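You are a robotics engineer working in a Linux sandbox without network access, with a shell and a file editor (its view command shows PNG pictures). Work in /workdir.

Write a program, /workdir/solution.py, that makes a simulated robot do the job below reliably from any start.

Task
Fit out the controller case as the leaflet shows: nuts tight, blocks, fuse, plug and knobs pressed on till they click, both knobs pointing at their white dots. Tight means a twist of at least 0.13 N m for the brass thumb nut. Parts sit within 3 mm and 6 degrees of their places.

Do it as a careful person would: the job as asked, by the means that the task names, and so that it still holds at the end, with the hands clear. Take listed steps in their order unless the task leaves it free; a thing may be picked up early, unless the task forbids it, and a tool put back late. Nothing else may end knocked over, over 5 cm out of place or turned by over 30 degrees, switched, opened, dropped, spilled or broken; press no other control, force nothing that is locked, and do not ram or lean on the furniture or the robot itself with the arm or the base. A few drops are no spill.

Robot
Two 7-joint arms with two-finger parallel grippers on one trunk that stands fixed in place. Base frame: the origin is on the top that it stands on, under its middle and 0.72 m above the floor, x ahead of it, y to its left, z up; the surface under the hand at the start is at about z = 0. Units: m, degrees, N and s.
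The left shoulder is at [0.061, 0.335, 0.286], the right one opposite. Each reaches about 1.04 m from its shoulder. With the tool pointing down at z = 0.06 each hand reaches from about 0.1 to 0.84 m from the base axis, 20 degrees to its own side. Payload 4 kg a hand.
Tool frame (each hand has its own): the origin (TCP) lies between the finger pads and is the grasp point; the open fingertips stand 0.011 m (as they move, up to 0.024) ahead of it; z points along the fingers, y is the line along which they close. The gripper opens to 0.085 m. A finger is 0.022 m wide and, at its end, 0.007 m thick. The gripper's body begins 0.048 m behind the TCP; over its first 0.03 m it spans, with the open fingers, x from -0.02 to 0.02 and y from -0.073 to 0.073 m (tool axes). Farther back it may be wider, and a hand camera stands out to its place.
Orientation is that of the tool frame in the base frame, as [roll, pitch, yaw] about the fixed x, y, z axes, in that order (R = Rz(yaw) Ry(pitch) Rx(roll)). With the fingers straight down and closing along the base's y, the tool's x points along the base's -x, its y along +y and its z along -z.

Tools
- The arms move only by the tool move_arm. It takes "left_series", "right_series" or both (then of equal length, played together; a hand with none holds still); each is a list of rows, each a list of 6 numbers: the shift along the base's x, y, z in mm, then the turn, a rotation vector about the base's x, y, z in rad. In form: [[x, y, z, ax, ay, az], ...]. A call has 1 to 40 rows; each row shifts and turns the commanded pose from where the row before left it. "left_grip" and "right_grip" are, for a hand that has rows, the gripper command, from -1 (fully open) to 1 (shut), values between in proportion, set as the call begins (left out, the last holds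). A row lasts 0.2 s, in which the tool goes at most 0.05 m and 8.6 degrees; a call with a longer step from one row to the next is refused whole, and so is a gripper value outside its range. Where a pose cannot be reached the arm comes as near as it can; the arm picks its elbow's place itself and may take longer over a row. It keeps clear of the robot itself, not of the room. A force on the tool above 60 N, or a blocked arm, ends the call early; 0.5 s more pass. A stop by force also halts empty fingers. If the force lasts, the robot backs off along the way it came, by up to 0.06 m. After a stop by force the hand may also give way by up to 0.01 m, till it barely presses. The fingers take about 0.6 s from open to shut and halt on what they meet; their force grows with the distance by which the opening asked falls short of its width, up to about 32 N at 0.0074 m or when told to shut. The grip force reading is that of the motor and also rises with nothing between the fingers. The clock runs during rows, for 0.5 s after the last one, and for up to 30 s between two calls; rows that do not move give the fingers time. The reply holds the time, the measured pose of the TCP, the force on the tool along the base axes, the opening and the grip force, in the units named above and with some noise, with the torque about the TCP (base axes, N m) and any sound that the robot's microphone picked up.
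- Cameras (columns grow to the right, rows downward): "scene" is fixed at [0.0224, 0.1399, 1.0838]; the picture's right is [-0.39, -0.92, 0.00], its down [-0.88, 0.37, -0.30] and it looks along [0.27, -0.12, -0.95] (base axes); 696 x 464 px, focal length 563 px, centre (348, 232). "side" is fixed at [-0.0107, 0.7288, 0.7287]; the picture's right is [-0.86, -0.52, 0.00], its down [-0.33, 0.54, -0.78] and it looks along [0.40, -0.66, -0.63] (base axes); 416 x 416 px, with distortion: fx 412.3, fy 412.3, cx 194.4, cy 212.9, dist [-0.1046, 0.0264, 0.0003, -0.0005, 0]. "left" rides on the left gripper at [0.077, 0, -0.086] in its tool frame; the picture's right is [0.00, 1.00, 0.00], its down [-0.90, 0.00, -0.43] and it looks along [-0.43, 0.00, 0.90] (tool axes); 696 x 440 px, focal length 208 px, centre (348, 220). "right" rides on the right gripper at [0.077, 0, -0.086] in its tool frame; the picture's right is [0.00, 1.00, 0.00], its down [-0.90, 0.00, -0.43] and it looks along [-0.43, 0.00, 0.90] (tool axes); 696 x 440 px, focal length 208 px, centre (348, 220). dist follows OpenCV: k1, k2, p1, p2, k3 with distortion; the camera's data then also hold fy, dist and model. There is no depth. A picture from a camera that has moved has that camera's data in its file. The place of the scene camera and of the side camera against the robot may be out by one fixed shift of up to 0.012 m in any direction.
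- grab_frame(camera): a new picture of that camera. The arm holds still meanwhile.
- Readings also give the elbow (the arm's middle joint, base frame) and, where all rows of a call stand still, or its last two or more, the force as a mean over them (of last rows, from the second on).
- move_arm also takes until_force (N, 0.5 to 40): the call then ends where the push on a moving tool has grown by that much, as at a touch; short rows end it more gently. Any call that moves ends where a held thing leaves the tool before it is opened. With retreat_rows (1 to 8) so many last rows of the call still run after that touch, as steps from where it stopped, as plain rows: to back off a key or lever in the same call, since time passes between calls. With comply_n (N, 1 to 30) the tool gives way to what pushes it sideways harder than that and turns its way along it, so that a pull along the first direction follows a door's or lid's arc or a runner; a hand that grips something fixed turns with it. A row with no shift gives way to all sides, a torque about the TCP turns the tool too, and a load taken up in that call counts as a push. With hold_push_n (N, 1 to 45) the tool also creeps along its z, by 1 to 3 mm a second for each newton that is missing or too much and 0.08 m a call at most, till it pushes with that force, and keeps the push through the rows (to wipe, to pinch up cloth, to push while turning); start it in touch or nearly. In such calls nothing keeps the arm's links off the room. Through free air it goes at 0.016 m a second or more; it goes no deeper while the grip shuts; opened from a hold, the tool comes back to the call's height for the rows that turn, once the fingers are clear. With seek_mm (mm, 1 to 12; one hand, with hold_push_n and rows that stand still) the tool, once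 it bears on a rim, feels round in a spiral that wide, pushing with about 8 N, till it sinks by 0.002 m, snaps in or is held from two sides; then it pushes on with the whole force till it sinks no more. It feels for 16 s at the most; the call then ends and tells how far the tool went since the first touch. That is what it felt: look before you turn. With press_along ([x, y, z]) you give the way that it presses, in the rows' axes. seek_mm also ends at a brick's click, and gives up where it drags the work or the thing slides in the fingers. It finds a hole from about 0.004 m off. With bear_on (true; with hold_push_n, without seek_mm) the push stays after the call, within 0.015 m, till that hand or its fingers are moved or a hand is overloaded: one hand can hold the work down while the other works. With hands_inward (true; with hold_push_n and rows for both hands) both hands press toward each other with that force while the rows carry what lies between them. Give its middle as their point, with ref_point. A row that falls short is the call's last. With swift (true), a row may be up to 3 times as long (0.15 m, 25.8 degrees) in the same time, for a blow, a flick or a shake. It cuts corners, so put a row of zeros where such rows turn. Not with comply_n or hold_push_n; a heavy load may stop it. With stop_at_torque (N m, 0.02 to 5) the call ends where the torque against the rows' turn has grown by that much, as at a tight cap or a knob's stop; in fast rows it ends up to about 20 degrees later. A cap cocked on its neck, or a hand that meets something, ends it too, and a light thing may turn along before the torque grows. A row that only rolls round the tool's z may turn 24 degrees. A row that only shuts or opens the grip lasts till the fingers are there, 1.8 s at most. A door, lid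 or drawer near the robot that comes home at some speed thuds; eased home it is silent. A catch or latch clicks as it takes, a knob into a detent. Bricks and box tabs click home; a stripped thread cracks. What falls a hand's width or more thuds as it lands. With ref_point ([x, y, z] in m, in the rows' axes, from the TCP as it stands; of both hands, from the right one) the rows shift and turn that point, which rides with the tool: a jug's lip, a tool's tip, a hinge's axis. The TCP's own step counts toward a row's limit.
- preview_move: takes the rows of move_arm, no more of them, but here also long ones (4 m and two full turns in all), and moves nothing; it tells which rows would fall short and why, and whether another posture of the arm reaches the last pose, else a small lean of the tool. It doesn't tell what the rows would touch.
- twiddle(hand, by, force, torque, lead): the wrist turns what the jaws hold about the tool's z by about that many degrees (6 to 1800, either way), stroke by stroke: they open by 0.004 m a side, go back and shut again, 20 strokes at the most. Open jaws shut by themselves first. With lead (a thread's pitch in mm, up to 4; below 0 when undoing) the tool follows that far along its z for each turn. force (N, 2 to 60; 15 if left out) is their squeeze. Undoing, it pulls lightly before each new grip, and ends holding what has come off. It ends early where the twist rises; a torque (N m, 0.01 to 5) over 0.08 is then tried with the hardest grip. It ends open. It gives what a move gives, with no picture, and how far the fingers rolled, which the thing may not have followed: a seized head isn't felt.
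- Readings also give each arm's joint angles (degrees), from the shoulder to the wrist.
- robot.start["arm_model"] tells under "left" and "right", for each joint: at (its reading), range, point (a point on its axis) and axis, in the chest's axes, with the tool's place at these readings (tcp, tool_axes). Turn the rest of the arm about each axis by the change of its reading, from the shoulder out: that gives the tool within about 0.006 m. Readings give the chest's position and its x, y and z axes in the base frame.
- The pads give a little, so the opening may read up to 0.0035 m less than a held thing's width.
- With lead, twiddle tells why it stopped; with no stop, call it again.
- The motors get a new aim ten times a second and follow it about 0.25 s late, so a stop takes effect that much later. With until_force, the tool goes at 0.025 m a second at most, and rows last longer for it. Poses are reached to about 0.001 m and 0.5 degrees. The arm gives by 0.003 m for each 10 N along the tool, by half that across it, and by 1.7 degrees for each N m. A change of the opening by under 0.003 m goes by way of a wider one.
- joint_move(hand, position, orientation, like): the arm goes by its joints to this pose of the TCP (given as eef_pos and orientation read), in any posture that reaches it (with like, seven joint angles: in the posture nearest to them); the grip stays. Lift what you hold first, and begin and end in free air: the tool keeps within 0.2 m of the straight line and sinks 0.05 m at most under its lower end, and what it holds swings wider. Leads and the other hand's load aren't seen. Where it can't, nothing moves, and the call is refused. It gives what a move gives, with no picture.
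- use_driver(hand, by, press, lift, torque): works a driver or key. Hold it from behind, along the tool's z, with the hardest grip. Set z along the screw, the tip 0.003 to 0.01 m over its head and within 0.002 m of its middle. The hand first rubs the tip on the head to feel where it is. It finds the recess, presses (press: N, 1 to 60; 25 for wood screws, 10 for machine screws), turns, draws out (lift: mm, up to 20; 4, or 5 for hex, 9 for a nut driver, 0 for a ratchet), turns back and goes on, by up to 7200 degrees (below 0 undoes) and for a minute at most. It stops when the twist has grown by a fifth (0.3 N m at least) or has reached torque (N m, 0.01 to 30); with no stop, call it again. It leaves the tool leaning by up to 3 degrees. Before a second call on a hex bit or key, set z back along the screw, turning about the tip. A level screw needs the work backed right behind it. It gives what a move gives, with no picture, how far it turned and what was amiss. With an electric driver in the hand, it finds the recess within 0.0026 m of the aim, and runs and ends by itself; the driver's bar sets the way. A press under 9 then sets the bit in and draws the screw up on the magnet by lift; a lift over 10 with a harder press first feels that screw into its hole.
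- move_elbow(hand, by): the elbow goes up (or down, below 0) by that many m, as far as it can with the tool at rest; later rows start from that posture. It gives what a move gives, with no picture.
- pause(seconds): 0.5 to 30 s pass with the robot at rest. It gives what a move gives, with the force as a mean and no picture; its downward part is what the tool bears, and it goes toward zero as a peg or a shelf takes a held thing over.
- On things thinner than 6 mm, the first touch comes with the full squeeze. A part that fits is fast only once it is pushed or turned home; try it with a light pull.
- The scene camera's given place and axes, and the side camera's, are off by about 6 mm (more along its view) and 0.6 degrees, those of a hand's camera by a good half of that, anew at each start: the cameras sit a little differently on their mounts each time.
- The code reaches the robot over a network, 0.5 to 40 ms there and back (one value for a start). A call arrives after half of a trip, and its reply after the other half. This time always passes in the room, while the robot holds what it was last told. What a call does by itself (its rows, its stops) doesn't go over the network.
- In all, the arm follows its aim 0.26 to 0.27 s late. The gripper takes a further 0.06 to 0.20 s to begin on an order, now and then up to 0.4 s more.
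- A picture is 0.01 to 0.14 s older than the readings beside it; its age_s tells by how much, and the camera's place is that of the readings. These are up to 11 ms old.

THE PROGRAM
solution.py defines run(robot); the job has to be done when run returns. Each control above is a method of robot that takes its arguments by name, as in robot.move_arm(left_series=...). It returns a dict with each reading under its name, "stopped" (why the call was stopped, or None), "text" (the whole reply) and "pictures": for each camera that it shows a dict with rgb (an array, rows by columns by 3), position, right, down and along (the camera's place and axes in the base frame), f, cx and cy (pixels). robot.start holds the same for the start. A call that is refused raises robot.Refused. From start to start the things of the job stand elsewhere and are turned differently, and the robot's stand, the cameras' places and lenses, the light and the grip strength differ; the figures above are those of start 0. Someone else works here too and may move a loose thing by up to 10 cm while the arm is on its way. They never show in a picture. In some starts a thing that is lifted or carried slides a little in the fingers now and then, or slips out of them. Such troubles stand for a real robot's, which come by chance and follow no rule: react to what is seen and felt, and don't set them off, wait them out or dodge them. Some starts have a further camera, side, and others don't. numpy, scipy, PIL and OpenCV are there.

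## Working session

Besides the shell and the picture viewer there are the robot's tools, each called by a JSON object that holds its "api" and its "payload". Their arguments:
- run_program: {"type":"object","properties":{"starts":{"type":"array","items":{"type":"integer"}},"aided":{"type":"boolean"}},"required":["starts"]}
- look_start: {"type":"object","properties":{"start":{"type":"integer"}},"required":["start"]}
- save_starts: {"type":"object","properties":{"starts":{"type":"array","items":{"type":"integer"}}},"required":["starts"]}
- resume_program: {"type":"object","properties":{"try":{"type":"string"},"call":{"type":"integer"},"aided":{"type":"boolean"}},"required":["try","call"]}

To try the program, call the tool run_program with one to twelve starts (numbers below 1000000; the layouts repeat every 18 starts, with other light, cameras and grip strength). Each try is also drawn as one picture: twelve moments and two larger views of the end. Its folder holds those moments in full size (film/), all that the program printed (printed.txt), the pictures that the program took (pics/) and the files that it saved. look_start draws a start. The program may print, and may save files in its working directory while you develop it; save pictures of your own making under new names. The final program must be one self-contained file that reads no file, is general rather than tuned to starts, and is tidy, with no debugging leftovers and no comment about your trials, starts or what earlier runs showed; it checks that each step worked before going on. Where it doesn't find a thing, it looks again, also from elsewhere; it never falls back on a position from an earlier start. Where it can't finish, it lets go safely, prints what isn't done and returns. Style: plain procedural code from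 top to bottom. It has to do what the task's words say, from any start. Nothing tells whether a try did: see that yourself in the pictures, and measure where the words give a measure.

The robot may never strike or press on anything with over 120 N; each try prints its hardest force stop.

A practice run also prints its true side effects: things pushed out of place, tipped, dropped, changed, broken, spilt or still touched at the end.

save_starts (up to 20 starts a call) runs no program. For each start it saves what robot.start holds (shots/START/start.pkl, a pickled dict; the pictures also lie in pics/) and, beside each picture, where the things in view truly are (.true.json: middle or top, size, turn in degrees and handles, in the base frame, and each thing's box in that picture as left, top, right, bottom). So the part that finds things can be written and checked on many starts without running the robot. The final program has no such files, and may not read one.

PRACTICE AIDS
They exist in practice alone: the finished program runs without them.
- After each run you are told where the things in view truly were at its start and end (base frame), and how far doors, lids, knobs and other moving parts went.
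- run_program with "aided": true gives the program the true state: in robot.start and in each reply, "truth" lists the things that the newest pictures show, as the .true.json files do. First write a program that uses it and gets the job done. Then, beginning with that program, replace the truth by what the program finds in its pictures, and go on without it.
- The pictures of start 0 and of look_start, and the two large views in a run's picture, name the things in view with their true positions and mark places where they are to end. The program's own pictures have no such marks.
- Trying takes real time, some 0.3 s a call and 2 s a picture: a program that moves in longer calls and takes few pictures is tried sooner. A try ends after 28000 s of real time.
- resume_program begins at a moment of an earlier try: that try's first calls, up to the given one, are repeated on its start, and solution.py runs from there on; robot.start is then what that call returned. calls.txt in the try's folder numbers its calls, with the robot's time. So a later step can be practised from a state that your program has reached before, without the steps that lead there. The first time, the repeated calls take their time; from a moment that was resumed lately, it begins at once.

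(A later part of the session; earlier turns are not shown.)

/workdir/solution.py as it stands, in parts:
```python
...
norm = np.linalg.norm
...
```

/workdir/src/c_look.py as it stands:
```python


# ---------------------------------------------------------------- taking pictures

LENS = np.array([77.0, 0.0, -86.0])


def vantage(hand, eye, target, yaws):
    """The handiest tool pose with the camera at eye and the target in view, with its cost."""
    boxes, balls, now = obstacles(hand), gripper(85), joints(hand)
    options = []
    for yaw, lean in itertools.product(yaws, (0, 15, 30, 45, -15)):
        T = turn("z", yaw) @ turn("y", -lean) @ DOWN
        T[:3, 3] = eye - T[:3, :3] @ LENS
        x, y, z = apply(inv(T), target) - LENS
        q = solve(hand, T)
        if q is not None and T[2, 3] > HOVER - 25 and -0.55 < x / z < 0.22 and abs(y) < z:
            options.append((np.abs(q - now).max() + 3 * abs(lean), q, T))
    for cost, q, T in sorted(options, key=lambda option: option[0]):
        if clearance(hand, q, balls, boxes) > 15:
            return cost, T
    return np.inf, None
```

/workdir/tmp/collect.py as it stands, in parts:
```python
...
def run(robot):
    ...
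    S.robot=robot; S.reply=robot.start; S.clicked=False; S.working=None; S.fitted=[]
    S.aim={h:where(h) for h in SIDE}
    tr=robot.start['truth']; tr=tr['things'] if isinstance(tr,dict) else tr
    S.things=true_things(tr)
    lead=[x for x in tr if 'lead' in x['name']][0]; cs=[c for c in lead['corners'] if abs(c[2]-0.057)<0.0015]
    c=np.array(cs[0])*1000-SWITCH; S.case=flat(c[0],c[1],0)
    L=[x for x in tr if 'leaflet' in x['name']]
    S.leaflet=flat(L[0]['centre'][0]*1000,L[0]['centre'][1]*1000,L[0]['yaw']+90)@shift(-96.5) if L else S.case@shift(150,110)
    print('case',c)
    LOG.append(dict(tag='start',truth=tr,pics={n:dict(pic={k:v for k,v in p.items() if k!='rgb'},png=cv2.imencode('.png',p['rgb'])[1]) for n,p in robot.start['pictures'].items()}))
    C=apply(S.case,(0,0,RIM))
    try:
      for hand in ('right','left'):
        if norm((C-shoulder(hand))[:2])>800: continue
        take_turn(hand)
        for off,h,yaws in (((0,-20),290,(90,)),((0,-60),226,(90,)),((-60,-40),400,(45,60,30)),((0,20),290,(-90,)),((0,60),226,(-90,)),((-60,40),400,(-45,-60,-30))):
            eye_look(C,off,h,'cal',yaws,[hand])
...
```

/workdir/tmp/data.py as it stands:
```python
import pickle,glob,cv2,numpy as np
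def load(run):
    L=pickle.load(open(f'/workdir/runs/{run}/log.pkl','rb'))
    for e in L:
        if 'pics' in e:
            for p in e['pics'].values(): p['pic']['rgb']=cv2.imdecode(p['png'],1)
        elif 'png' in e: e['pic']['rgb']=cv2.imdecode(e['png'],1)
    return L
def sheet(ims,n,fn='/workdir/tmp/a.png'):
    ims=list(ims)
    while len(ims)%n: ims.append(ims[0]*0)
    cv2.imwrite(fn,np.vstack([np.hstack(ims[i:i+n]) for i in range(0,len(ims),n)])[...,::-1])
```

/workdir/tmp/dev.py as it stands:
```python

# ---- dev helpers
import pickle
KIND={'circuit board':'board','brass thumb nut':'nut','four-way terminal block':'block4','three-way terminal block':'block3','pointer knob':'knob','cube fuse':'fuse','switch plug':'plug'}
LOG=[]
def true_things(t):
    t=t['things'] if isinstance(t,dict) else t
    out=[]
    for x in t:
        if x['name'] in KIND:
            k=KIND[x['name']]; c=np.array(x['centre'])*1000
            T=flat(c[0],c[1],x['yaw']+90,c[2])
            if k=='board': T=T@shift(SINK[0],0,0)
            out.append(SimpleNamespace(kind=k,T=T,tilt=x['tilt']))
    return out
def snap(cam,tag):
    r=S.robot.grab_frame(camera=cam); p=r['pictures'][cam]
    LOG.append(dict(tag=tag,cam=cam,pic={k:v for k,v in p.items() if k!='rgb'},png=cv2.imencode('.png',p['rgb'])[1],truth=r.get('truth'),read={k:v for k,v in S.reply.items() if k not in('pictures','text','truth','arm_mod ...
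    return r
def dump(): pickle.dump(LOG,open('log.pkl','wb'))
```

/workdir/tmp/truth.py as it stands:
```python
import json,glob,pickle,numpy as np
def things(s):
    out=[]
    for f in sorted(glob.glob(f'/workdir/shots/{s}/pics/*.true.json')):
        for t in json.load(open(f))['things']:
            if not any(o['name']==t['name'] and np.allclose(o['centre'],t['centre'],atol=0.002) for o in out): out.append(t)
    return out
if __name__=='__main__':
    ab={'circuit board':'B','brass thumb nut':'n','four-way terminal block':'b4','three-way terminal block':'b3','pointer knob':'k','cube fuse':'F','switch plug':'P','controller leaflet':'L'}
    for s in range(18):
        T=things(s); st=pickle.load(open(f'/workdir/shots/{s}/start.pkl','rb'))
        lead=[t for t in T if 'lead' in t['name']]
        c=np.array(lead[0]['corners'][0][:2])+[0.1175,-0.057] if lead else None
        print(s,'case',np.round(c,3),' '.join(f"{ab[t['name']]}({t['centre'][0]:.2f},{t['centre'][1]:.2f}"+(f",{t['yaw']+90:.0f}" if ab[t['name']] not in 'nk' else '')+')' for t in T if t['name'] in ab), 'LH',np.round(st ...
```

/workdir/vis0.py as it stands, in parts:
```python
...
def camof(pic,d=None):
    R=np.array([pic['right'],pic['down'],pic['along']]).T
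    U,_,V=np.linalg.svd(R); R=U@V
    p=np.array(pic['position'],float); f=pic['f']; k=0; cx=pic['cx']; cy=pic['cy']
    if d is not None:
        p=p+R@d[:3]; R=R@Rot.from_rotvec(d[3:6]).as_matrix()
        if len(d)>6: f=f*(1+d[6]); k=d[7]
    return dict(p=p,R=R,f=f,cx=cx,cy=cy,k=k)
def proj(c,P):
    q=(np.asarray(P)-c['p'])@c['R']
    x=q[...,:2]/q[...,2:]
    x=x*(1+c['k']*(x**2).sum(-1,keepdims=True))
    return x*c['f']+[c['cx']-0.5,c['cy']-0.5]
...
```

View /workdir/tmp/a.png

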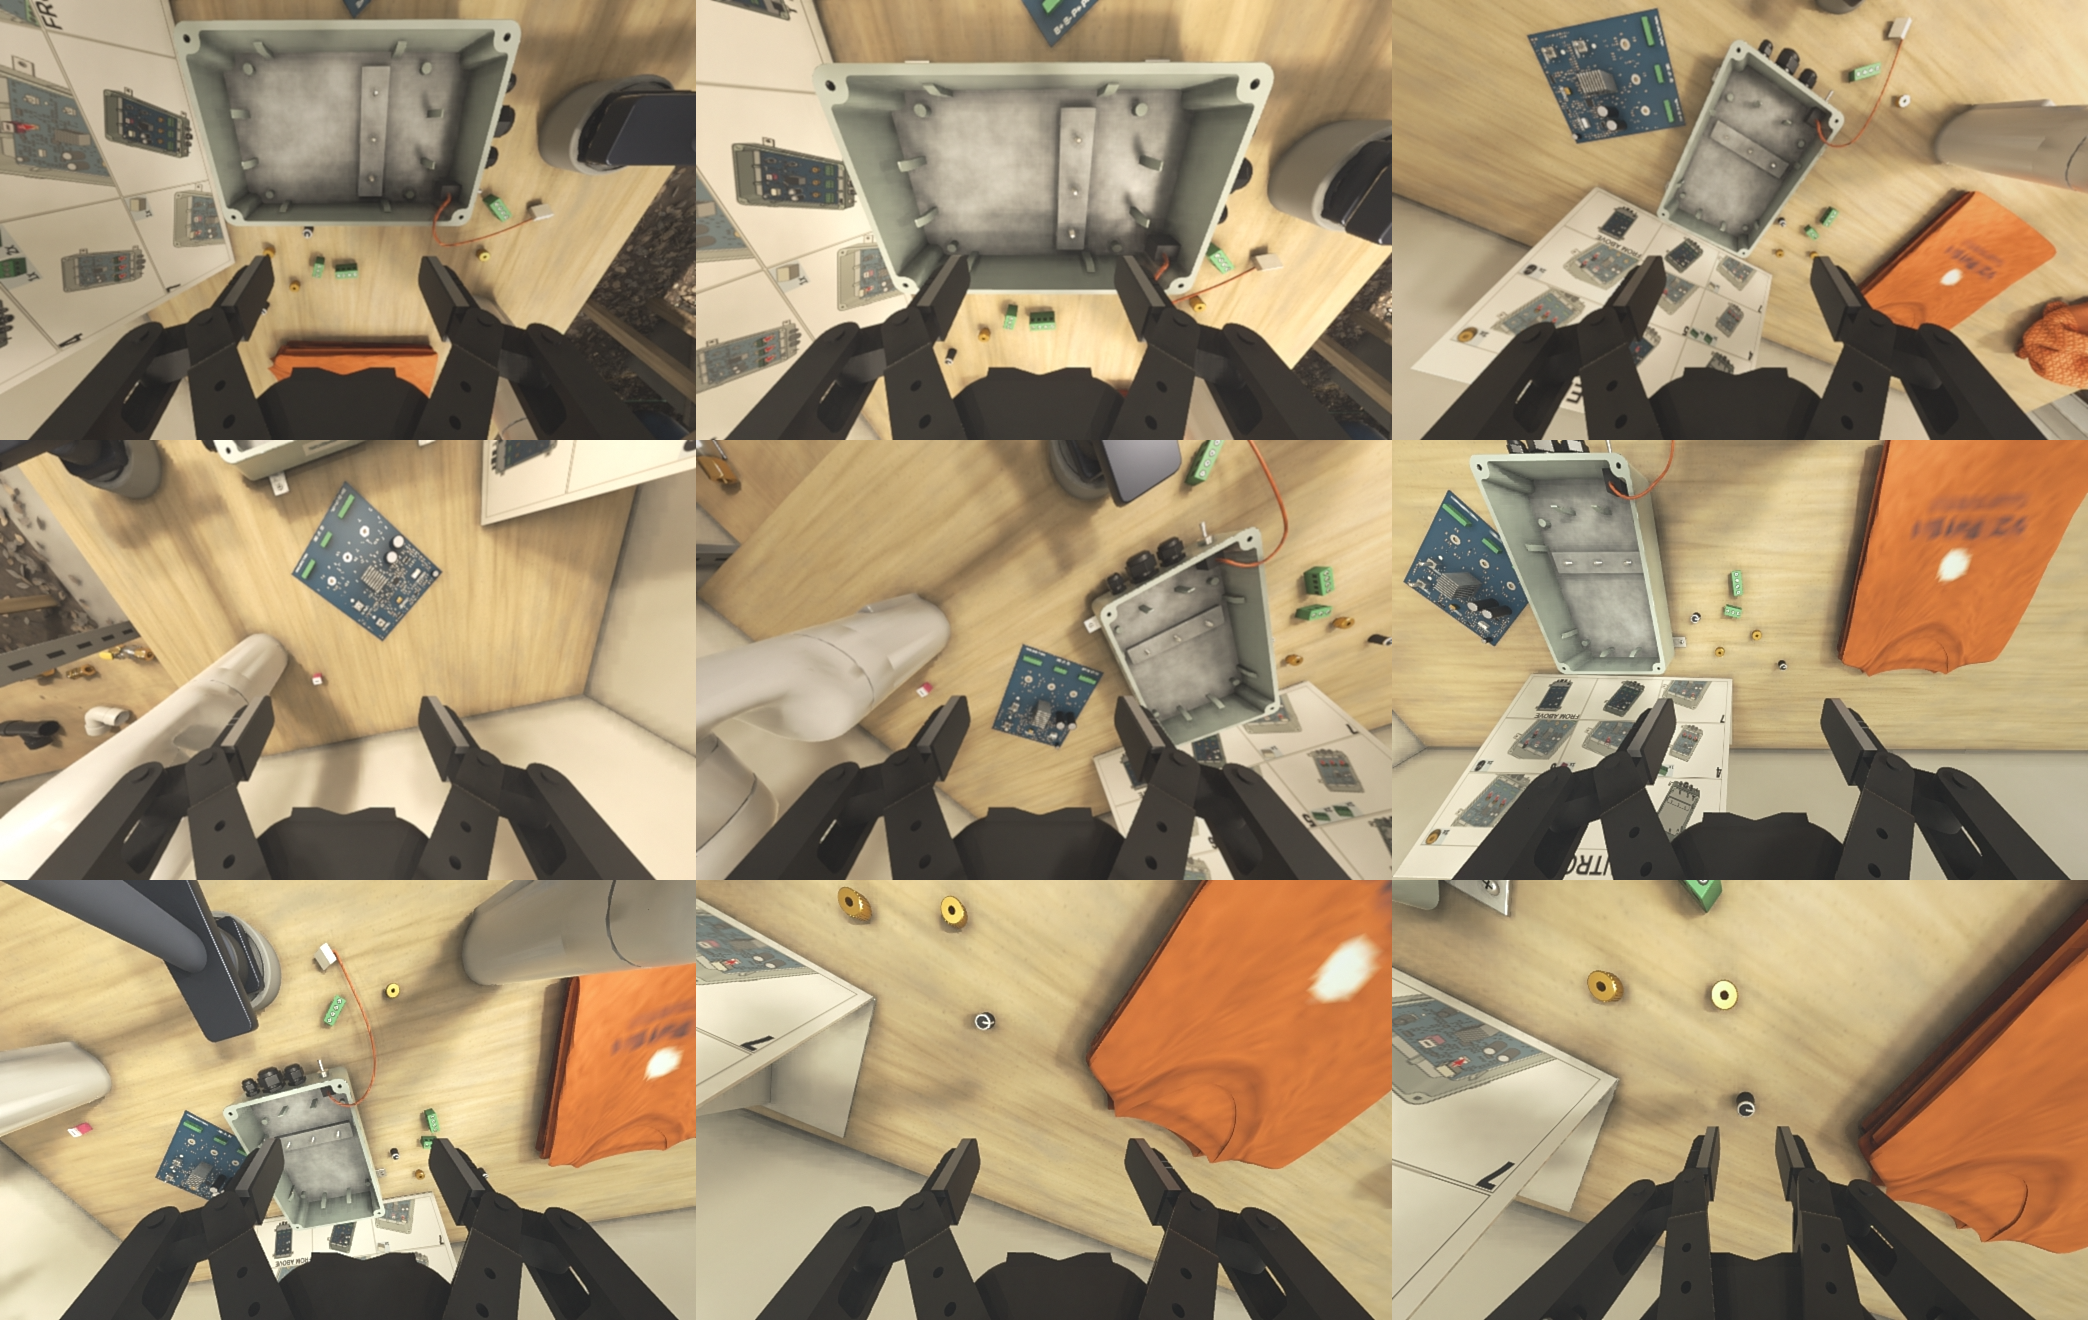

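```bash
cd /workdir; sed -i "s/^    print(tag,best.*$//; s/^    print('case',c)$//" tmp/collect.py; cat src/a_base.py src/b_arm.py src/c_look.py tmp/dev.py tmp/collect.py > solution.py; python tmp/fake.py 0
```

```text
===== 0
no pregrasp block3
no view side fuse
no pregrasp fuse
done sim 210.5388461592764 wall 1.9954497814178467
```

{"api": "run_program", "payload": {"starts": [18,2,3,4,5,6,9,10,11,12,13,14], "aided": true}}

```text
start 18: the program ran to its end; ended at 199 s after 124 calls; force stops 0; side effects: none; picture: runs/013_start18/film.png
truly, at the start (base frame, m): circuit board middle [0.431, -0.301, 0.018], turned -85.0 degrees; brass thumb nut middle [0.282, 0.323, 0.008], turned -88.0 degrees; brass thumb nut middle [0.379, 0.336, 0.008], turned 110.0 degrees; brass thumb nut middle [0.326, 0.183, 0.008], turned 108.0 degrees; four-way terminal block middle [0.216, 0.226, 0.011], turned -41.0 degrees; three-way terminal block middle [0.381, 0.137, 0.011], turned -152.0 degrees; four-way terminal block middle [0.265, 0.173, 0.011], turned -29.0 degrees; pointer knob middle [0.431, 0.144, 0.01], turned -65.0 degrees; pointer knob middle [0.433, 0.318, 0.01], turned -153.0 degrees; cube fuse middle [0.064, -0.058, 0.011], turned 6.0 degrees; switch plug middle [0.393, 0.214, 0.009], turned 40.0 degrees; orange switch lead middle [0.335, 0.132, 0.03]; folded orange t-shirt middle [0.398, 0.548, 0.029], turned -89.0 degrees; folded orange t-shirt middle [0.405, 0.551, 0.009], turned -91.0 degrees; controller leaflet middle [0.679, 0.01, 0.133], turned -90.0 degrees
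truly, at the end (base frame, m): circuit board middle [0.431, -0.301, 0.018], turned -85.0 degrees; brass thumb nut middle [0.282, 0.323, 0.008], turned -88.0 degrees; brass thumb nut middle [0.379, 0.336, 0.008], turned 110.0 degrees; brass thumb nut middle [0.326, 0.183, 0.008], turned 108.0 degrees; four-way terminal block middle [0.216, 0.226, 0.011], turned -41.0 degrees; three-way terminal block middle [0.381, 0.137, 0.011], turned -152.0 degrees; four-way terminal block middle [0.265, 0.173, 0.011], turned -29.0 degrees; pointer knob middle [0.431, 0.144, 0.01], turned -65.0 degrees; pointer knob middle [0.433, 0.318, 0.01], turned -153.0 degrees; cube fuse middle [0.064, -0.058, 0.011], turned 6.0 degrees; switch plug middle [0.393, 0.214, 0.009], turned 40.0 degrees; folded orange t-shirt middle [0.398, 0.548, 0.029], turned -89.0 degrees; folded orange t-shirt middle [0.405, 0.551, 0.009], turned -91.0 degrees; orange switch lead middle [0.335, 0.132, 0.03]; controller leaflet middle [0.679, 0.01, 0.133], turned -90.0 degrees
truly, parts that move: second ball valve lever turns from 90 (shut) to 0 (open) degrees: -0 at the start, -0 to -0 on the way, -0 at the end
no pregrasp block3
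no view side fuse
no pregrasp fuse
done sim 199.3 wall 223.41470170021057

start 2: the program ran to its end; ended at 190 s after 129 calls; force stops 0; side effects: none; picture: runs/013_start2/film.png
truly, at the start (base frame, m): circuit board middle [0.339, -0.224, 0.018], turned -61.0 degrees; brass thumb nut middle [0.312, 0.337, 0.008], turned 61.0 degrees; brass thumb nut middle [0.452, 0.353, 0.008], turned -62.0 degrees; brass thumb nut middle [0.485, 0.218, 0.008], turned 92.0 degrees; four-way terminal block middle [0.284, 0.245, 0.011], turned 78.0 degrees; three-way terminal block middle [0.428, 0.297, 0.011], turned 24.0 degrees; four-way terminal block middle [0.375, 0.214, 0.011], turned -126.0 degrees; pointer knob middle [0.474, 0.264, 0.01], turned -73.0 degrees; pointer knob middle [0.552, 0.279, 0.01], turned -83.0 degrees; cube fuse middle [0.107, -0.027, 0.011], turned 69.0 degrees; switch plug middle [0.491, 0.162, 0.009], turned -6.0 degrees; orange switch lead middle [0.377, 0.11, 0.038]; controller leaflet middle [0.679, 0.01, 0.133], turned -90.0 degrees; folded orange t-shirt middle [0.398, 0.548, 0.029], turned -89.0 degrees; folded orange t-shirt middle [0.405, 0.551, 0.009], turned -91.0 degrees
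truly, at the end (base frame, m): circuit board middle [0.339, -0.224, 0.018], turned -61.0 degrees; brass thumb nut middle [0.312, 0.337, 0.008], turned 61.0 degrees; brass thumb nut middle [0.452, 0.353, 0.008], turned -62.0 degrees; brass thumb nut middle [0.485, 0.218, 0.008], turned 92.0 degrees; four-way terminal block middle [0.284, 0.245, 0.011], turned 78.0 degrees; three-way terminal block middle [0.428, 0.297, 0.011], turned 24.0 degrees; four-way terminal block middle [0.375, 0.214, 0.011], turned -126.0 degrees; pointer knob middle [0.474, 0.264, 0.01], turned -73.0 degrees; pointer knob middle [0.552, 0.279, 0.01], turned -83.0 degrees; cube fuse middle [0.107, -0.027, 0.011], turned 69.0 degrees; switch plug middle [0.491, 0.162, 0.009], turned -6.0 degrees; folded orange t-shirt middle [0.398, 0.548, 0.029], turned -89.0 degrees; folded orange t-shirt middle [0.405, 0.551, 0.009], turned -91.0 degrees; orange switch lead middle [0.377, 0.11, 0.038]; controller leaflet middle [0.679, 0.01, 0.133], turned -90.0 degrees
no pregrasp fuse
done sim 190.4 wall 216.35620951652527

start 3: the program ran to its end; ended at 216 s after 134 calls; force stops 0; side effects: none; picture: runs/013_start3/film.png
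truly, at the start (base frame, m): circuit board middle [0.384, -0.3, 0.018], turned -174.0 degrees; brass thumb nut middle [0.227, 0.247, 0.008], turned 52.0 degrees; brass thumb nut middle [0.328, 0.297, 0.008], turned -7.0 degrees; brass thumb nut middle [0.441, 0.236, 0.008], turned 128.0 degrees; four-way terminal block middle [0.179, 0.174, 0.011], turned -51.0 degrees; three-way terminal block middle [0.349, 0.232, 0.011], turned -2.0 degrees; four-way terminal block middle [0.387, 0.284, 0.011], turned 80.0 degrees; pointer knob middle [0.432, 0.292, 0.01], turned 144.0 degrees; pointer knob middle [0.556, 0.297, 0.01], turned -29.0 degrees; cube fuse middle [0.205, -0.359, 0.011], turned 128.0 degrees; switch plug middle [0.393, 0.214, 0.009], turned 74.0 degrees; folded orange t-shirt middle [0.399, 0.548, 0.029], turned -89.0 degrees; orange switch lead middle [0.35, 0.134, 0.03]; folded orange t-shirt middle [0.406, 0.551, 0.009], turned -91.0 degrees; controller leaflet middle [0.656, -0.051, 0.133], turned -86.0 degrees
truly, at the end (base frame, m): circuit board middle [0.384, -0.3, 0.018], turned -174.0 degrees; brass thumb nut middle [0.227, 0.247, 0.008], turned 52.0 degrees; brass thumb nut middle [0.328, 0.297, 0.008], turned -7.0 degrees; brass thumb nut middle [0.441, 0.236, 0.008], turned 128.0 degrees; four-way terminal block middle [0.179, 0.174, 0.011], turned -51.0 degrees; three-way terminal block middle [0.349, 0.232, 0.011], turned -2.0 degrees; four-way terminal block middle [0.387, 0.284, 0.011], turned 80.0 degrees; pointer knob middle [0.432, 0.292, 0.01], turned 144.0 degrees; pointer knob middle [0.556, 0.297, 0.01], turned -29.0 degrees; cube fuse middle [0.205, -0.359, 0.011], turned 128.0 degrees; switch plug middle [0.393, 0.214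, 0.009], turned 74.0 degrees; folded orange t-shirt middle [0.399, 0.548, 0.029], turned -89.0 degrees; folded orange t-shirt middle [0.406, 0.551, 0.009], turned -91.0 degrees; orange switch lead middle [0.35, 0.134, 0.03]
no view side fuse
done sim 216.1 wall 248.1346161365509

start 4: the program ran to its end; ended at 192 s after 125 calls; force stops 0; side effects: none; picture: runs/013_start4/film.png
truly, at the start (base frame, m): circuit board middle [0.381, -0.238, 0.018], turned 161.0 degrees; brass thumb nut middle [0.289, 0.21, 0.008], turned -54.0 degrees; brass thumb nut middle [0.305, 0.351, 0.008], turned -38.0 degrees; brass thumb nut middle [0.28, 0.304, 0.008], turned 165.0 degrees; four-way terminal block middle [0.184, 0.31, 0.011], turned -136.0 degrees; three-way terminal block middle [0.364, 0.233, 0.011], turned 12.0 degrees; four-way terminal block middle [0.525, 0.191, 0.011], turned -110.0 degrees; pointer knob middle [0.6, 0.282, 0.01], turned -129.0 degrees; pointer knob middle [0.518, 0.248, 0.01], turned 111.0 degrees; cube fuse middle [0.154, -0.143, 0.011], turned 147.0 degrees; switch plug middle [0.462, 0.15, 0.009], turned 100.0 degrees; folded orange t-shirt middle [0.398, 0.548, 0.029], turned -89.0 degrees; orange switch lead middle [0.381, 0.128, 0.046]; folded orange t-shirt middle [0.405, 0.551, 0.009], turned -91.0 degrees; controller leaflet middle [0.679, 0.01, 0.133], turned -90.0 degrees
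truly, at the end (base frame, m): circuit board middle [0.381, -0.238, 0.018], turned 161.0 degrees; brass thumb nut middle [0.289, 0.21, 0.008], turned -54.0 degrees; brass thumb nut middle [0.305, 0.351, 0.008], turned -38.0 degrees; brass thumb nut middle [0.28, 0.304, 0.008], turned 165.0 degrees; four-way terminal block middle [0.184, 0.31, 0.011], turned -136.0 degrees; three-way terminal block middle [0.364, 0.233, 0.011], turned 12.0 degrees; four-way terminal block middle [0.525, 0.191, 0.011], turned -110.0 degrees; pointer knob middle [0.6, 0.282, 0.01], turned -129.0 degrees; pointer knob middle [0.518, 0.248, 0.01], turned 111.0 degrees; cube fuse middle [0.154, -0.143, 0.011], turned 147.0 degrees; switch plug middle [0.462, 0.15, 0.009], turned 100.0 degrees; folded orange t-shirt middle [0.398, 0.548, 0.029], turned -89.0 degrees; folded orange t-shirt middle [0.405, 0.551, 0.009], turned -91.0 degrees; orange switch lead middle [0.381, 0.128, 0.046]; controller leaflet middle [0.679, 0.01, 0.133], turned -90.0 degrees
no view side block4
no view side block4
done sim 191.9 wall 218.6845633983612

start 5: the program ran to its end; ended at 191 s after 125 calls; force stops 0; side effects: none; picture: runs/013_start5/film.png
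truly, at the start (base frame, m): circuit board middle [0.313, -0.232, 0.018], turned 88.0 degrees; brass thumb nut middle [0.169, 0.325, 0.008], turned 67.0 degrees; brass thumb nut middle [0.298, 0.227, 0.008], turned -81.0 degrees; brass thumb nut middle [0.491, 0.223, 0.008], turned -32.0 degrees; four-way terminal block middle [0.245, 0.161, 0.011], turned -58.0 degrees; three-way terminal block middle [0.303, 0.287, 0.011], turned -103.0 degrees; four-way terminal block middle [0.375, 0.212, 0.011], turned -95.0 degrees; pointer knob middle [0.551, 0.301, 0.01], turned -15.0 degrees; pointer knob middle [0.6, 0.31, 0.01], turned 88.0 degrees; cube fuse middle [0.322, -0.362, 0.011], turned 99.0 degrees; switch plug middle [0.464, 0.165, 0.009], turned 141.0 degrees; controller leaflet middle [0.669, 0.028, 0.133], turned -92.0 degrees; orange switch lead middle [0.372, 0.138, 0.041]; folded orange t-shirt middle [0.398, 0.548, 0.029], turned -89.0 degrees; folded orange t-shirt middle [0.405, 0.551, 0.009], turned -91.0 degrees
truly, at the end (base frame, m): circuit board middle [0.313, -0.232, 0.018], turned 88.0 degrees; brass thumb nut middle [0.169, 0.325, 0.008], turned 67.0 degrees; brass thumb nut middle [0.298, 0.227, 0.008], turned -81.0 degrees; brass thumb nut middle [0.491, 0.223, 0.008], turned -32.0 degrees; four-way terminal block middle [0.245, 0.161, 0.011], turned -58.0 degrees; three-way terminal block middle [0.303, 0.287, 0.011], turned -103.0 degrees; four-way terminal block middle [0.375, 0.212, 0.011], turned -95.0 degrees; pointer knob middle [0.551, 0.301, 0.01], turned -15.0 degrees; pointer knob middle [0.6, 0.31, 0.01], turned 88.0 degrees; cube fuse middle [0.322, -0.362, 0.011], turned 99.0 degrees; switch plug middle [0.464, 0.165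, 0.009], turned 141.0 degrees; folded orange t-shirt middle [0.398, 0.548, 0.029], turned -89.0 degrees; folded orange t-shirt middle [0.405, 0.551, 0.009], turned -91.0 degrees; orange switch lead middle [0.372, 0.138, 0.041]
no view side nut
no view side nut
done sim 190.8 wall 215.67516446113586

start 6: the program ran to its end; ended at 200 s after 131 calls; force stops 0; side effects: none; picture: runs/013_start6/film.png
truly, at the start (base frame, m): circuit board middle [0.272, -0.185, 0.018], turned -81.0 degrees; brass thumb nut middle [0.243, 0.218, 0.008], turned -113.0 degrees; brass thumb nut middle [0.398, 0.297, 0.008], turned 86.0 degrees; brass thumb nut middle [0.481, 0.293, 0.008], turned -154.0 degrees; four-way terminal block middle [0.181, 0.197, 0.011], turned -132.0 degrees; three-way terminal block middle [0.302, 0.243, 0.011], turned -110.0 degrees; four-way terminal block middle [0.422, 0.21, 0.011], turned -97.0 degrees; pointer knob middle [0.48, 0.236, 0.01], turned 77.0 degrees; pointer knob middle [0.377, 0.243, 0.01], turned -173.0 degrees; cube fuse middle [0.317, -0.33, 0.011], turned -110.0 degrees; switch plug middle [0.462, 0.136, 0.009], turned 141.0 degrees; folded orange t-shirt middle [0.399, 0.548, 0.029], turned -89.0 degrees; orange switch lead middle [0.371, 0.13, 0.038]; folded orange t-shirt middle [0.406, 0.551, 0.009], turned -91.0 degrees; controller leaflet middle [0.656, -0.081, 0.133], turned -93.0 degrees
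truly, at the end (base frame, m): circuit board middle [0.272, -0.185, 0.018], turned -81.0 degrees; brass thumb nut middle [0.243, 0.218, 0.008], turned -113.0 degrees; brass thumb nut middle [0.398, 0.297, 0.008], turned 86.0 degrees; brass thumb nut middle [0.481, 0.293, 0.008], turned -154.0 degrees; four-way terminal block middle [0.173, 0.146, 0.011], turned -138.0 degrees; three-way terminal block middle [0.302, 0.243, 0.011], turned -110.0 degrees; four-way terminal block middle [0.422, 0.21, 0.011], turned -97.0 degrees; pointer knob middle [0.48, 0.236, 0.01], turned 77.0 degrees; pointer knob middle [0.377, 0.243, 0.01], turned -173.0 degrees; cube fuse middle [0.317, -0.33, 0.011], turned -110.0 degrees; switch plug middle [0.462, 0.136, 0.009], turned 141.0 degrees; folded orange t-shirt middle [0.399, 0.548, 0.029], turned -89.0 degrees; folded orange t-shirt middle [0.406, 0.551, 0.009], turned -91.0 degrees; controller leaflet middle [0.656, -0.081, 0.133], turned -93.0 degrees; orange switch lead middle [0.371, 0.13, 0.038]
no pregrasp plug
done sim 200.1 wall 221.93051934242249

start 9: the program ran to its end; ended at 169 s after 116 calls; force stops 0; side effects: none; picture: runs/013_start9/film.png
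truly, at the start (base frame, m): circuit board middle [0.395, -0.533, 0.018], turned -65.0 degrees; brass thumb nut middle [0.255, -0.109, 0.008], turned 158.0 degrees; brass thumb nut middle [0.216, -0.038, 0.008], turned -136.0 degrees; brass thumb nut middle [0.361, 0.021, 0.008], turned 71.0 degrees; four-way terminal block middle [0.113, -0.234, 0.011], turned 34.0 degrees; three-way terminal block middle [0.248, -0.178, 0.011], turned 118.0 degrees; four-way terminal block middle [0.412, -0.087, 0.011], turned 5.0 degrees; pointer knob middle [0.503, -0.118, 0.01], turned -53.0 degrees; pointer knob middle [0.566, -0.034, 0.01], turned -126.0 degrees; cube fuse middle [0.219, -0.373, 0.011], turned -160.0 degrees; switch plug middle [0.485, -0.178, 0.009], turned -92.0 degrees; orange switch lead middle [0.354, -0.187, 0.029]; controller leaflet middle [0.664, -0.336, 0.133], turned -93.0 degrees; folded orange t-shirt middle [0.398, 0.248, 0.029], turned -89.0 degrees
truly, at the end (base frame, m): circuit board middle [0.395, -0.533, 0.018], turned -65.0 degrees; brass thumb nut middle [0.255, -0.109, 0.008], turned 158.0 degrees; brass thumb nut middle [0.216, -0.038, 0.008], turned -136.0 degrees; brass thumb nut middle [0.361, 0.021, 0.008], turned 71.0 degrees; four-way terminal block middle [0.113, -0.234, 0.011], turned 34.0 degrees; three-way terminal block middle [0.248, -0.178, 0.011], turned 118.0 degrees; four-way terminal block middle [0.412, -0.087, 0.011], turned 5.0 degrees; pointer knob middle [0.503, -0.118, 0.01], turned -53.0 degrees; pointer knob middle [0.566, -0.034, 0.01], turned -126.0 degrees; cube fuse middle [0.219, -0.373, 0.011], turned -160.0 degrees; switch plug middle [0.485, -0.178, 0.009], turned -92.0 degrees; controller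 leaflet middle [0.664, -0.336, 0.133], turned -93.0 degrees; folded orange t-shirt middle [0.398, 0.248, 0.029], turned -89.0 degrees; folded orange t-shirt middle [0.406, 0.251, 0.009], turned -91.0 degrees; orange switch lead middle [0.354, -0.187, 0.029]
no view cal
no view cal
no view side block4
side fuse trouble no free way for the left arm
side fuse trouble no free way for the left arm
done sim 169.4 wall 194.76403880119324

start 10: the program ran to its end; ended at 203 s after 118 calls; force stops 0; side effects: none; picture: runs/013_start10/film.png
truly, at the start (base frame, m): circuit board middle [0.337, -0.292, 0.018], turned 55.0 degrees; brass thumb nut middle [0.118, 0.279, 0.008], turned 115.0 degrees; brass thumb nut middle [0.338, 0.197, 0.008], turned 112.0 degrees; brass thumb nut middle [0.243, 0.308, 0.008], turned -161.0 degrees; four-way terminal block middle [0.146, 0.131, 0.011], turned -135.0 degrees; three-way terminal block middle [0.287, 0.137, 0.011], turned -81.0 degrees; four-way terminal block middle [0.376, 0.21, 0.011], turned -96.0 degrees; pointer knob middle [0.452, 0.271, 0.01], turned -121.0 degrees; pointer knob middle [0.366, 0.329, 0.01], turned 42.0 degrees; cube fuse middle [0.028, -0.203, 0.011], turned -138.0 degrees; switch plug middle [0.43, 0.152, 0.009], turned -115.0 degrees; controller leaflet middle [0.592, -0.025, 0.133], turned -92.0 degrees; orange switch lead middle [0.304, 0.137, 0.034]; folded orange t-shirt middle [0.349, 0.548, 0.029], turned -89.0 degrees
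truly, at the end (base frame, m): circuit board middle [0.337, -0.292, 0.018], turned 55.0 degrees; brass thumb nut middle [0.118, 0.279, 0.008], turned 115.0 degrees; brass thumb nut middle [0.338, 0.197, 0.008], turned 112.0 degrees; brass thumb nut middle [0.243, 0.308, 0.008], turned -161.0 degrees; four-way terminal block middle [0.146, 0.131, 0.011], turned -135.0 degrees; three-way terminal block middle [0.287, 0.137, 0.011], turned -81.0 degrees; four-way terminal block middle [0.376, 0.21, 0.011], turned -96.0 degrees; pointer knob middle [0.452, 0.271, 0.01], turned -121.0 degrees; pointer knob middle [0.366, 0.329, 0.01], turned 42.0 degrees; cube fuse middle [0.028, -0.203, 0.011], turned -138.0 degrees; switch plug middle [0.43, 0.152, 0.009], turned -115.0 degrees; folded orange t-shirt middle [0.349, 0.548, 0.029], turned -89.0 degrees; folded orange t-shirt middle [0.356, 0.551, 0.009], turned -91.0 degrees; orange switch lead middle [0.304, 0.137, 0.034]; controller leaflet middle [0.592, -0.025, 0.133], turned -92.0 degrees
no view side nut
no view side nut
side fuse trouble no free way for the left arm
no view side fuse
done sim 202.7 wall 221.87062573432922

start 11: the program ran to its end; ended at 236 s after 128 calls; force stops 0; side effects: none; picture: runs/013_start11/film.png
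truly, at the start (base frame, m): circuit board middle [0.249, -0.246, 0.018], turned 159.0 degrees; brass thumb nut middle [0.037, 0.257, 0.008], turned -84.0 degrees; brass thumb nut middle [0.325, 0.33, 0.008], turned -62.0 degrees; brass thumb nut middle [0.368, 0.247, 0.008], turned 21.0 degrees; four-way terminal block middle [0.193, 0.264, 0.011], turned 21.0 degrees; three-way terminal block middle [0.204, 0.213, 0.011], turned -4.0 degrees; four-way terminal block middle [0.251, 0.25, 0.011], turned -73.0 degrees; pointer knob middle [0.305, 0.238, 0.01], turned -21.0 degrees; pointer knob middle [0.415, 0.146, 0.01], turned -2.0 degrees; cube fuse middle [0.105, -0.162, 0.011], turned 38.0 degrees; switch plug middle [0.361, 0.145, 0.009], turned 150.0 degrees; folded orange t-shirt middle [0.299, 0.548, 0.029], turned -89.0 degrees; folded orange t-shirt middle [0.306, 0.551, 0.009], turned -91.0 degrees; controller leaflet middle [0.562, 0.039, 0.133], turned -88.0 degrees; orange switch lead middle [0.268, 0.134, 0.038]
truly, at the end (base frame, m): circuit board middle [0.249, -0.246, 0.018], turned 159.0 degrees; brass thumb nut middle [0.037, 0.257, 0.008], turned -84.0 degrees; brass thumb nut middle [0.325, 0.33, 0.008], turned -62.0 degrees; brass thumb nut middle [0.368, 0.247, 0.008], turned 21.0 degrees; four-way terminal block middle [0.193, 0.264, 0.011], turned 21.0 degrees; three-way terminal block middle [0.204, 0.213, 0.011], turned -4.0 degrees; four-way terminal block middle [0.251, 0.25, 0.011], turned -73.0 degrees; pointer knob middle [0.305, 0.238, 0.01], turned -21.0 degrees; pointer knob middle [0.415, 0.146, 0.01], turned -2.0 degrees; cube fuse middle [0.105, -0.162, 0.011], turned 38.0 degrees; switch plug middle [0.361, 0.145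, 0.009], turned 150.0 degrees; orange switch lead middle [0.268, 0.134, 0.038]; controller leaflet middle [0.562, 0.039, 0.133], turned -88.0 degrees
no view side block4
no view side nut
no pregrasp nut
done sim 236.3 wall 266.08944630622864

start 12: the program ran to its end; ended at 212 s after 134 calls; force stops 0; side effects: none; picture: runs/013_start12/film.png
truly, at the start (base frame, m): circuit board middle [0.401, -0.288, 0.018], turned -171.0 degrees; brass thumb nut middle [0.155, 0.218, 0.008], turned -40.0 degrees; brass thumb nut middle [0.454, 0.292, 0.008], turned 141.0 degrees; brass thumb nut middle [0.345, 0.342, 0.008], turned 118.0 degrees; four-way terminal block middle [0.214, 0.238, 0.011], turned -84.0 degrees; three-way terminal block middle [0.259, 0.229, 0.011], turned -87.0 degrees; four-way terminal block middle [0.478, 0.209, 0.011], turned -67.0 degrees; pointer knob middle [0.401, 0.284, 0.01], turned -97.0 degrees; pointer knob middle [0.396, 0.331, 0.01], turned 130.0 degrees; cube fuse middle [0.283, -0.287, 0.011], turned 178.0 degrees; switch plug middle [0.466, 0.137, 0.009], turned 55.0 degrees; controller leaflet middle [0.655, 0.064, 0.133], turned -91.0 degrees; orange switch lead middle [0.377, 0.101, 0.038]; folded orange t-shirt middle [0.398, 0.548, 0.029], turned -89.0 degrees; folded orange t-shirt middle [0.405, 0.551, 0.009], turned -91.0 degrees
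truly, at the end (base frame, m): circuit board middle [0.401, -0.288, 0.018], turned -171.0 degrees; brass thumb nut middle [0.155, 0.218, 0.008], turned -40.0 degrees; brass thumb nut middle [0.454, 0.292, 0.008], turned 141.0 degrees; brass thumb nut middle [0.345, 0.342, 0.008], turned 118.0 degrees; four-way terminal block middle [0.214, 0.238, 0.011], turned -84.0 degrees; three-way terminal block middle [0.259, 0.229, 0.011], turned -87.0 degrees; four-way terminal block middle [0.478, 0.209, 0.011], turned -67.0 degrees; pointer knob middle [0.401, 0.284, 0.01], turned -97.0 degrees; pointer knob middle [0.396, 0.331, 0.01], turned 130.0 degrees; cube fuse middle [0.283, -0.287, 0.011], turned 178.0 degrees; switch plug middle [0.466, 0.137, 0.009], turned 55.0 degrees; folded orange t-shirt middle [0.398, 0.548, 0.029], turned -89.0 degrees; folded orange t-shirt middle [0.405, 0.551, 0.009], turned -91.0 degrees; orange switch lead middle [0.377, 0.101, 0.038]; controller leaflet middle [0.655, 0.064, 0.133], turned -91.0 degrees
no view side nut
done sim 212.4 wall 234.44942951202393

start 13: the program ran to its end; ended at 219 s after 130 calls; force stops 0; side effects: none; picture: runs/013_start13/film.png
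truly, at the start (base frame, m): circuit board middle [0.383, -0.286, 0.018], turned 16.0 degrees; brass thumb nut middle [0.221, 0.25, 0.008], turned 106.0 degrees; brass thumb nut middle [0.318, 0.194, 0.008], turned 116.0 degrees; brass thumb nut middle [0.49, 0.277, 0.008], turned -81.0 degrees; four-way terminal block middle [0.339, 0.13, 0.011], turned 103.0 degrees; three-way terminal block middle [0.228, 0.211, 0.011], turned -17.0 degrees; four-way terminal block middle [0.43, 0.257, 0.011], turned -59.0 degrees; pointer knob middle [0.502, 0.235, 0.01], turned -112.0 degrees; pointer knob middle [0.388, 0.222, 0.01], turned 160.0 degrees; cube fuse middle [0.075, -0.192, 0.011], turned 23.0 degrees; switch plug middle [0.495, 0.178, 0.009], turned -172.0 degrees; controller leaflet middle [0.679, 0.01, 0.133], turned -90.0 degrees; folded orange t-shirt middle [0.398, 0.548, 0.029], turned -89.0 degrees; orange switch lead middle [0.381, 0.136, 0.044]; folded orange t-shirt middle [0.405, 0.551, 0.009], turned -91.0 degrees
truly, at the end (base frame, m): circuit board middle [0.383, -0.286, 0.018], turned 16.0 degrees; brass thumb nut middle [0.221, 0.25, 0.008], turned 106.0 degrees; brass thumb nut middle [0.318, 0.194, 0.008], turned 116.0 degrees; brass thumb nut middle [0.564, 0.336, 0.008], turned -89.0 degrees; four-way terminal block middle [0.339, 0.13, 0.011], turned 103.0 degrees; three-way terminal block middle [0.228, 0.211, 0.011], turned -17.0 degrees; four-way terminal block middle [0.43, 0.257, 0.011], turned -59.0 degrees; pointer knob middle [0.502, 0.235, 0.01], turned -112.0 degrees; pointer knob middle [0.388, 0.222, 0.01], turned 160.0 degrees; cube fuse middle [0.075, -0.192, 0.011], turned 23.0 degrees; switch plug middle [0.495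, 0.178, 0.009], turned -172.0 degrees; folded orange t-shirt middle [0.398, 0.548, 0.029], turned -89.0 degrees; folded orange t-shirt middle [0.405, 0.551, 0.009], turned -91.0 degrees; orange switch lead middle [0.381, 0.136, 0.044]; controller leaflet middle [0.679, 0.01, 0.133], turned -90.0 degrees
truly, parts that move: ball valve lever turns from 90 (shut) to 0 (open) degrees: -0 at the start, -0 to -0 on the way, -0 at the end
no view side fuse
done sim 218.8 wall 246.89621901512146

start 14: the program ran to its end; ended at 186 s after 116 calls; force stops 0; side effects: none; picture: runs/013_start14/film.png
truly, at the start (base frame, m): circuit board middle [0.353, -0.23, 0.018], turned 99.0 degrees; brass thumb nut middle [0.19, 0.324, 0.008], turned -27.0 degrees; brass thumb nut middle [0.294, 0.346, 0.008], turned 168.0 degrees; brass thumb nut middle [0.396, 0.307, 0.008], turned 15.0 degrees; four-way terminal block middle [0.132, 0.219, 0.011], turned 30.0 degrees; three-way terminal block middle [0.323, 0.238, 0.011], turned -154.0 degrees; four-way terminal block middle [0.501, 0.179, 0.011], turned -149.0 degrees; pointer knob middle [0.406, 0.207, 0.01], turned -9.0 degrees; pointer knob middle [0.372, 0.265, 0.01], turned -140.0 degrees; cube fuse middle [0.141, -0.269, 0.011], turned -103.0 degrees; switch plug middle [0.454, 0.137, 0.009], turned -97.0 degrees; orange switch lead middle [0.334, 0.128, 0.03]; folded orange t-shirt middle [0.398, 0.548, 0.029], turned -89.0 degrees; folded orange t-shirt middle [0.405, 0.551, 0.009], turned -91.0 degrees; controller leaflet middle [0.66, 0.059, 0.133], turned -88.0 degrees
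truly, at the end (base frame, m): circuit board middle [0.353, -0.23, 0.018], turned 99.0 degrees; brass thumb nut middle [0.19, 0.324, 0.008], turned -27.0 degrees; brass thumb nut middle [0.294, 0.346, 0.008], turned 168.0 degrees; brass thumb nut middle [0.396, 0.307, 0.008], turned 15.0 degrees; four-way terminal block middle [0.132, 0.219, 0.011], turned 30.0 degrees; three-way terminal block middle [0.323, 0.238, 0.011], turned -154.0 degrees; four-way terminal block middle [0.501, 0.179, 0.011], turned -149.0 degrees; pointer knob middle [0.406, 0.207, 0.01], turned -9.0 degrees; pointer knob middle [0.372, 0.265, 0.01], turned -140.0 degrees; cube fuse middle [0.141, -0.269, 0.011], turned -103.0 degrees; switch plug middle [0.454, 0.137, 0.009], turned -97.0 degrees; folded orange t-shirt middle [0.398, 0.548, 0.029], turned -89.0 degrees; folded orange t-shirt middle [0.405, 0.551, 0.009], turned -91.0 degrees; orange switch lead middle [0.334, 0.128, 0.03]; controller leaflet middle [0.66, 0.059, 0.133], turned -88.0 degrees
no view side nut
no view side nut
no view side block4
no view side fuse
no view side fuse
done sim 185.6 wall 209.34426927566528
```

```bash
cd /workdir
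cat >> tmp/data.py <<'E'
RUNS=sorted([r.split('/')[-1] for r in glob.glob('/workdir/runs/01[23]_*')],key=lambda r:int(r.split('start')[1]))
def tt(e):
    t=e['truth']; return t['things'] if isinstance(t,dict) else t
E
python - <<'E'
import sys; sys.path.insert(0,'tmp')
from data import *
from vis0 import camof,proj
N={'nut':'brass thumb nut','knob':'pointer knob','plug':'switch plug','fuse':'cube fuse','block4':'four-way terminal block','block3':'three-way terminal block'}
rows=[]
for r in RUNS:
    L=load(r); row=[]
    for k,tags in (('nut',('side','side','pre')),('knob',('side','side','pre')),('plug',('side','side','pre')),('fuse',('side','pre')),('block4',('side','side','pre')),('block3',('side','side'))):
        used=set()
        for tg in tags:
            im=np.zeros((120,120,3),np.uint8)
            for i,e in enumerate(L):
                if e['tag']==tg+' '+k and i not in used:
                    used.add(i); c=camof(e['pic'])
                    cand=[t for t in tt(e) if t['name']==N[k]]
                    if not cand: break
                    t=min(cand,key=lambda t:np.linalg.norm(np.array(t['centre'])-(c['p'] if tg=='side' else e['read'][e['cam']+'_eef_pos'])))
                    u=proj(c,t['centre']); w=30 if 'block' in k else 22
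                    im=cv2.resize(cv2.getRectSubPix(e['pic']['rgb'],(2*w,2*w),(float(round(u[0])),float(round(u[1])))),(120,120),interpolation=cv2.INTER_CUBIC); break
            row.append(im)
    rows+=row
sheet(rows,16)
E
```

```text
(no output)
```

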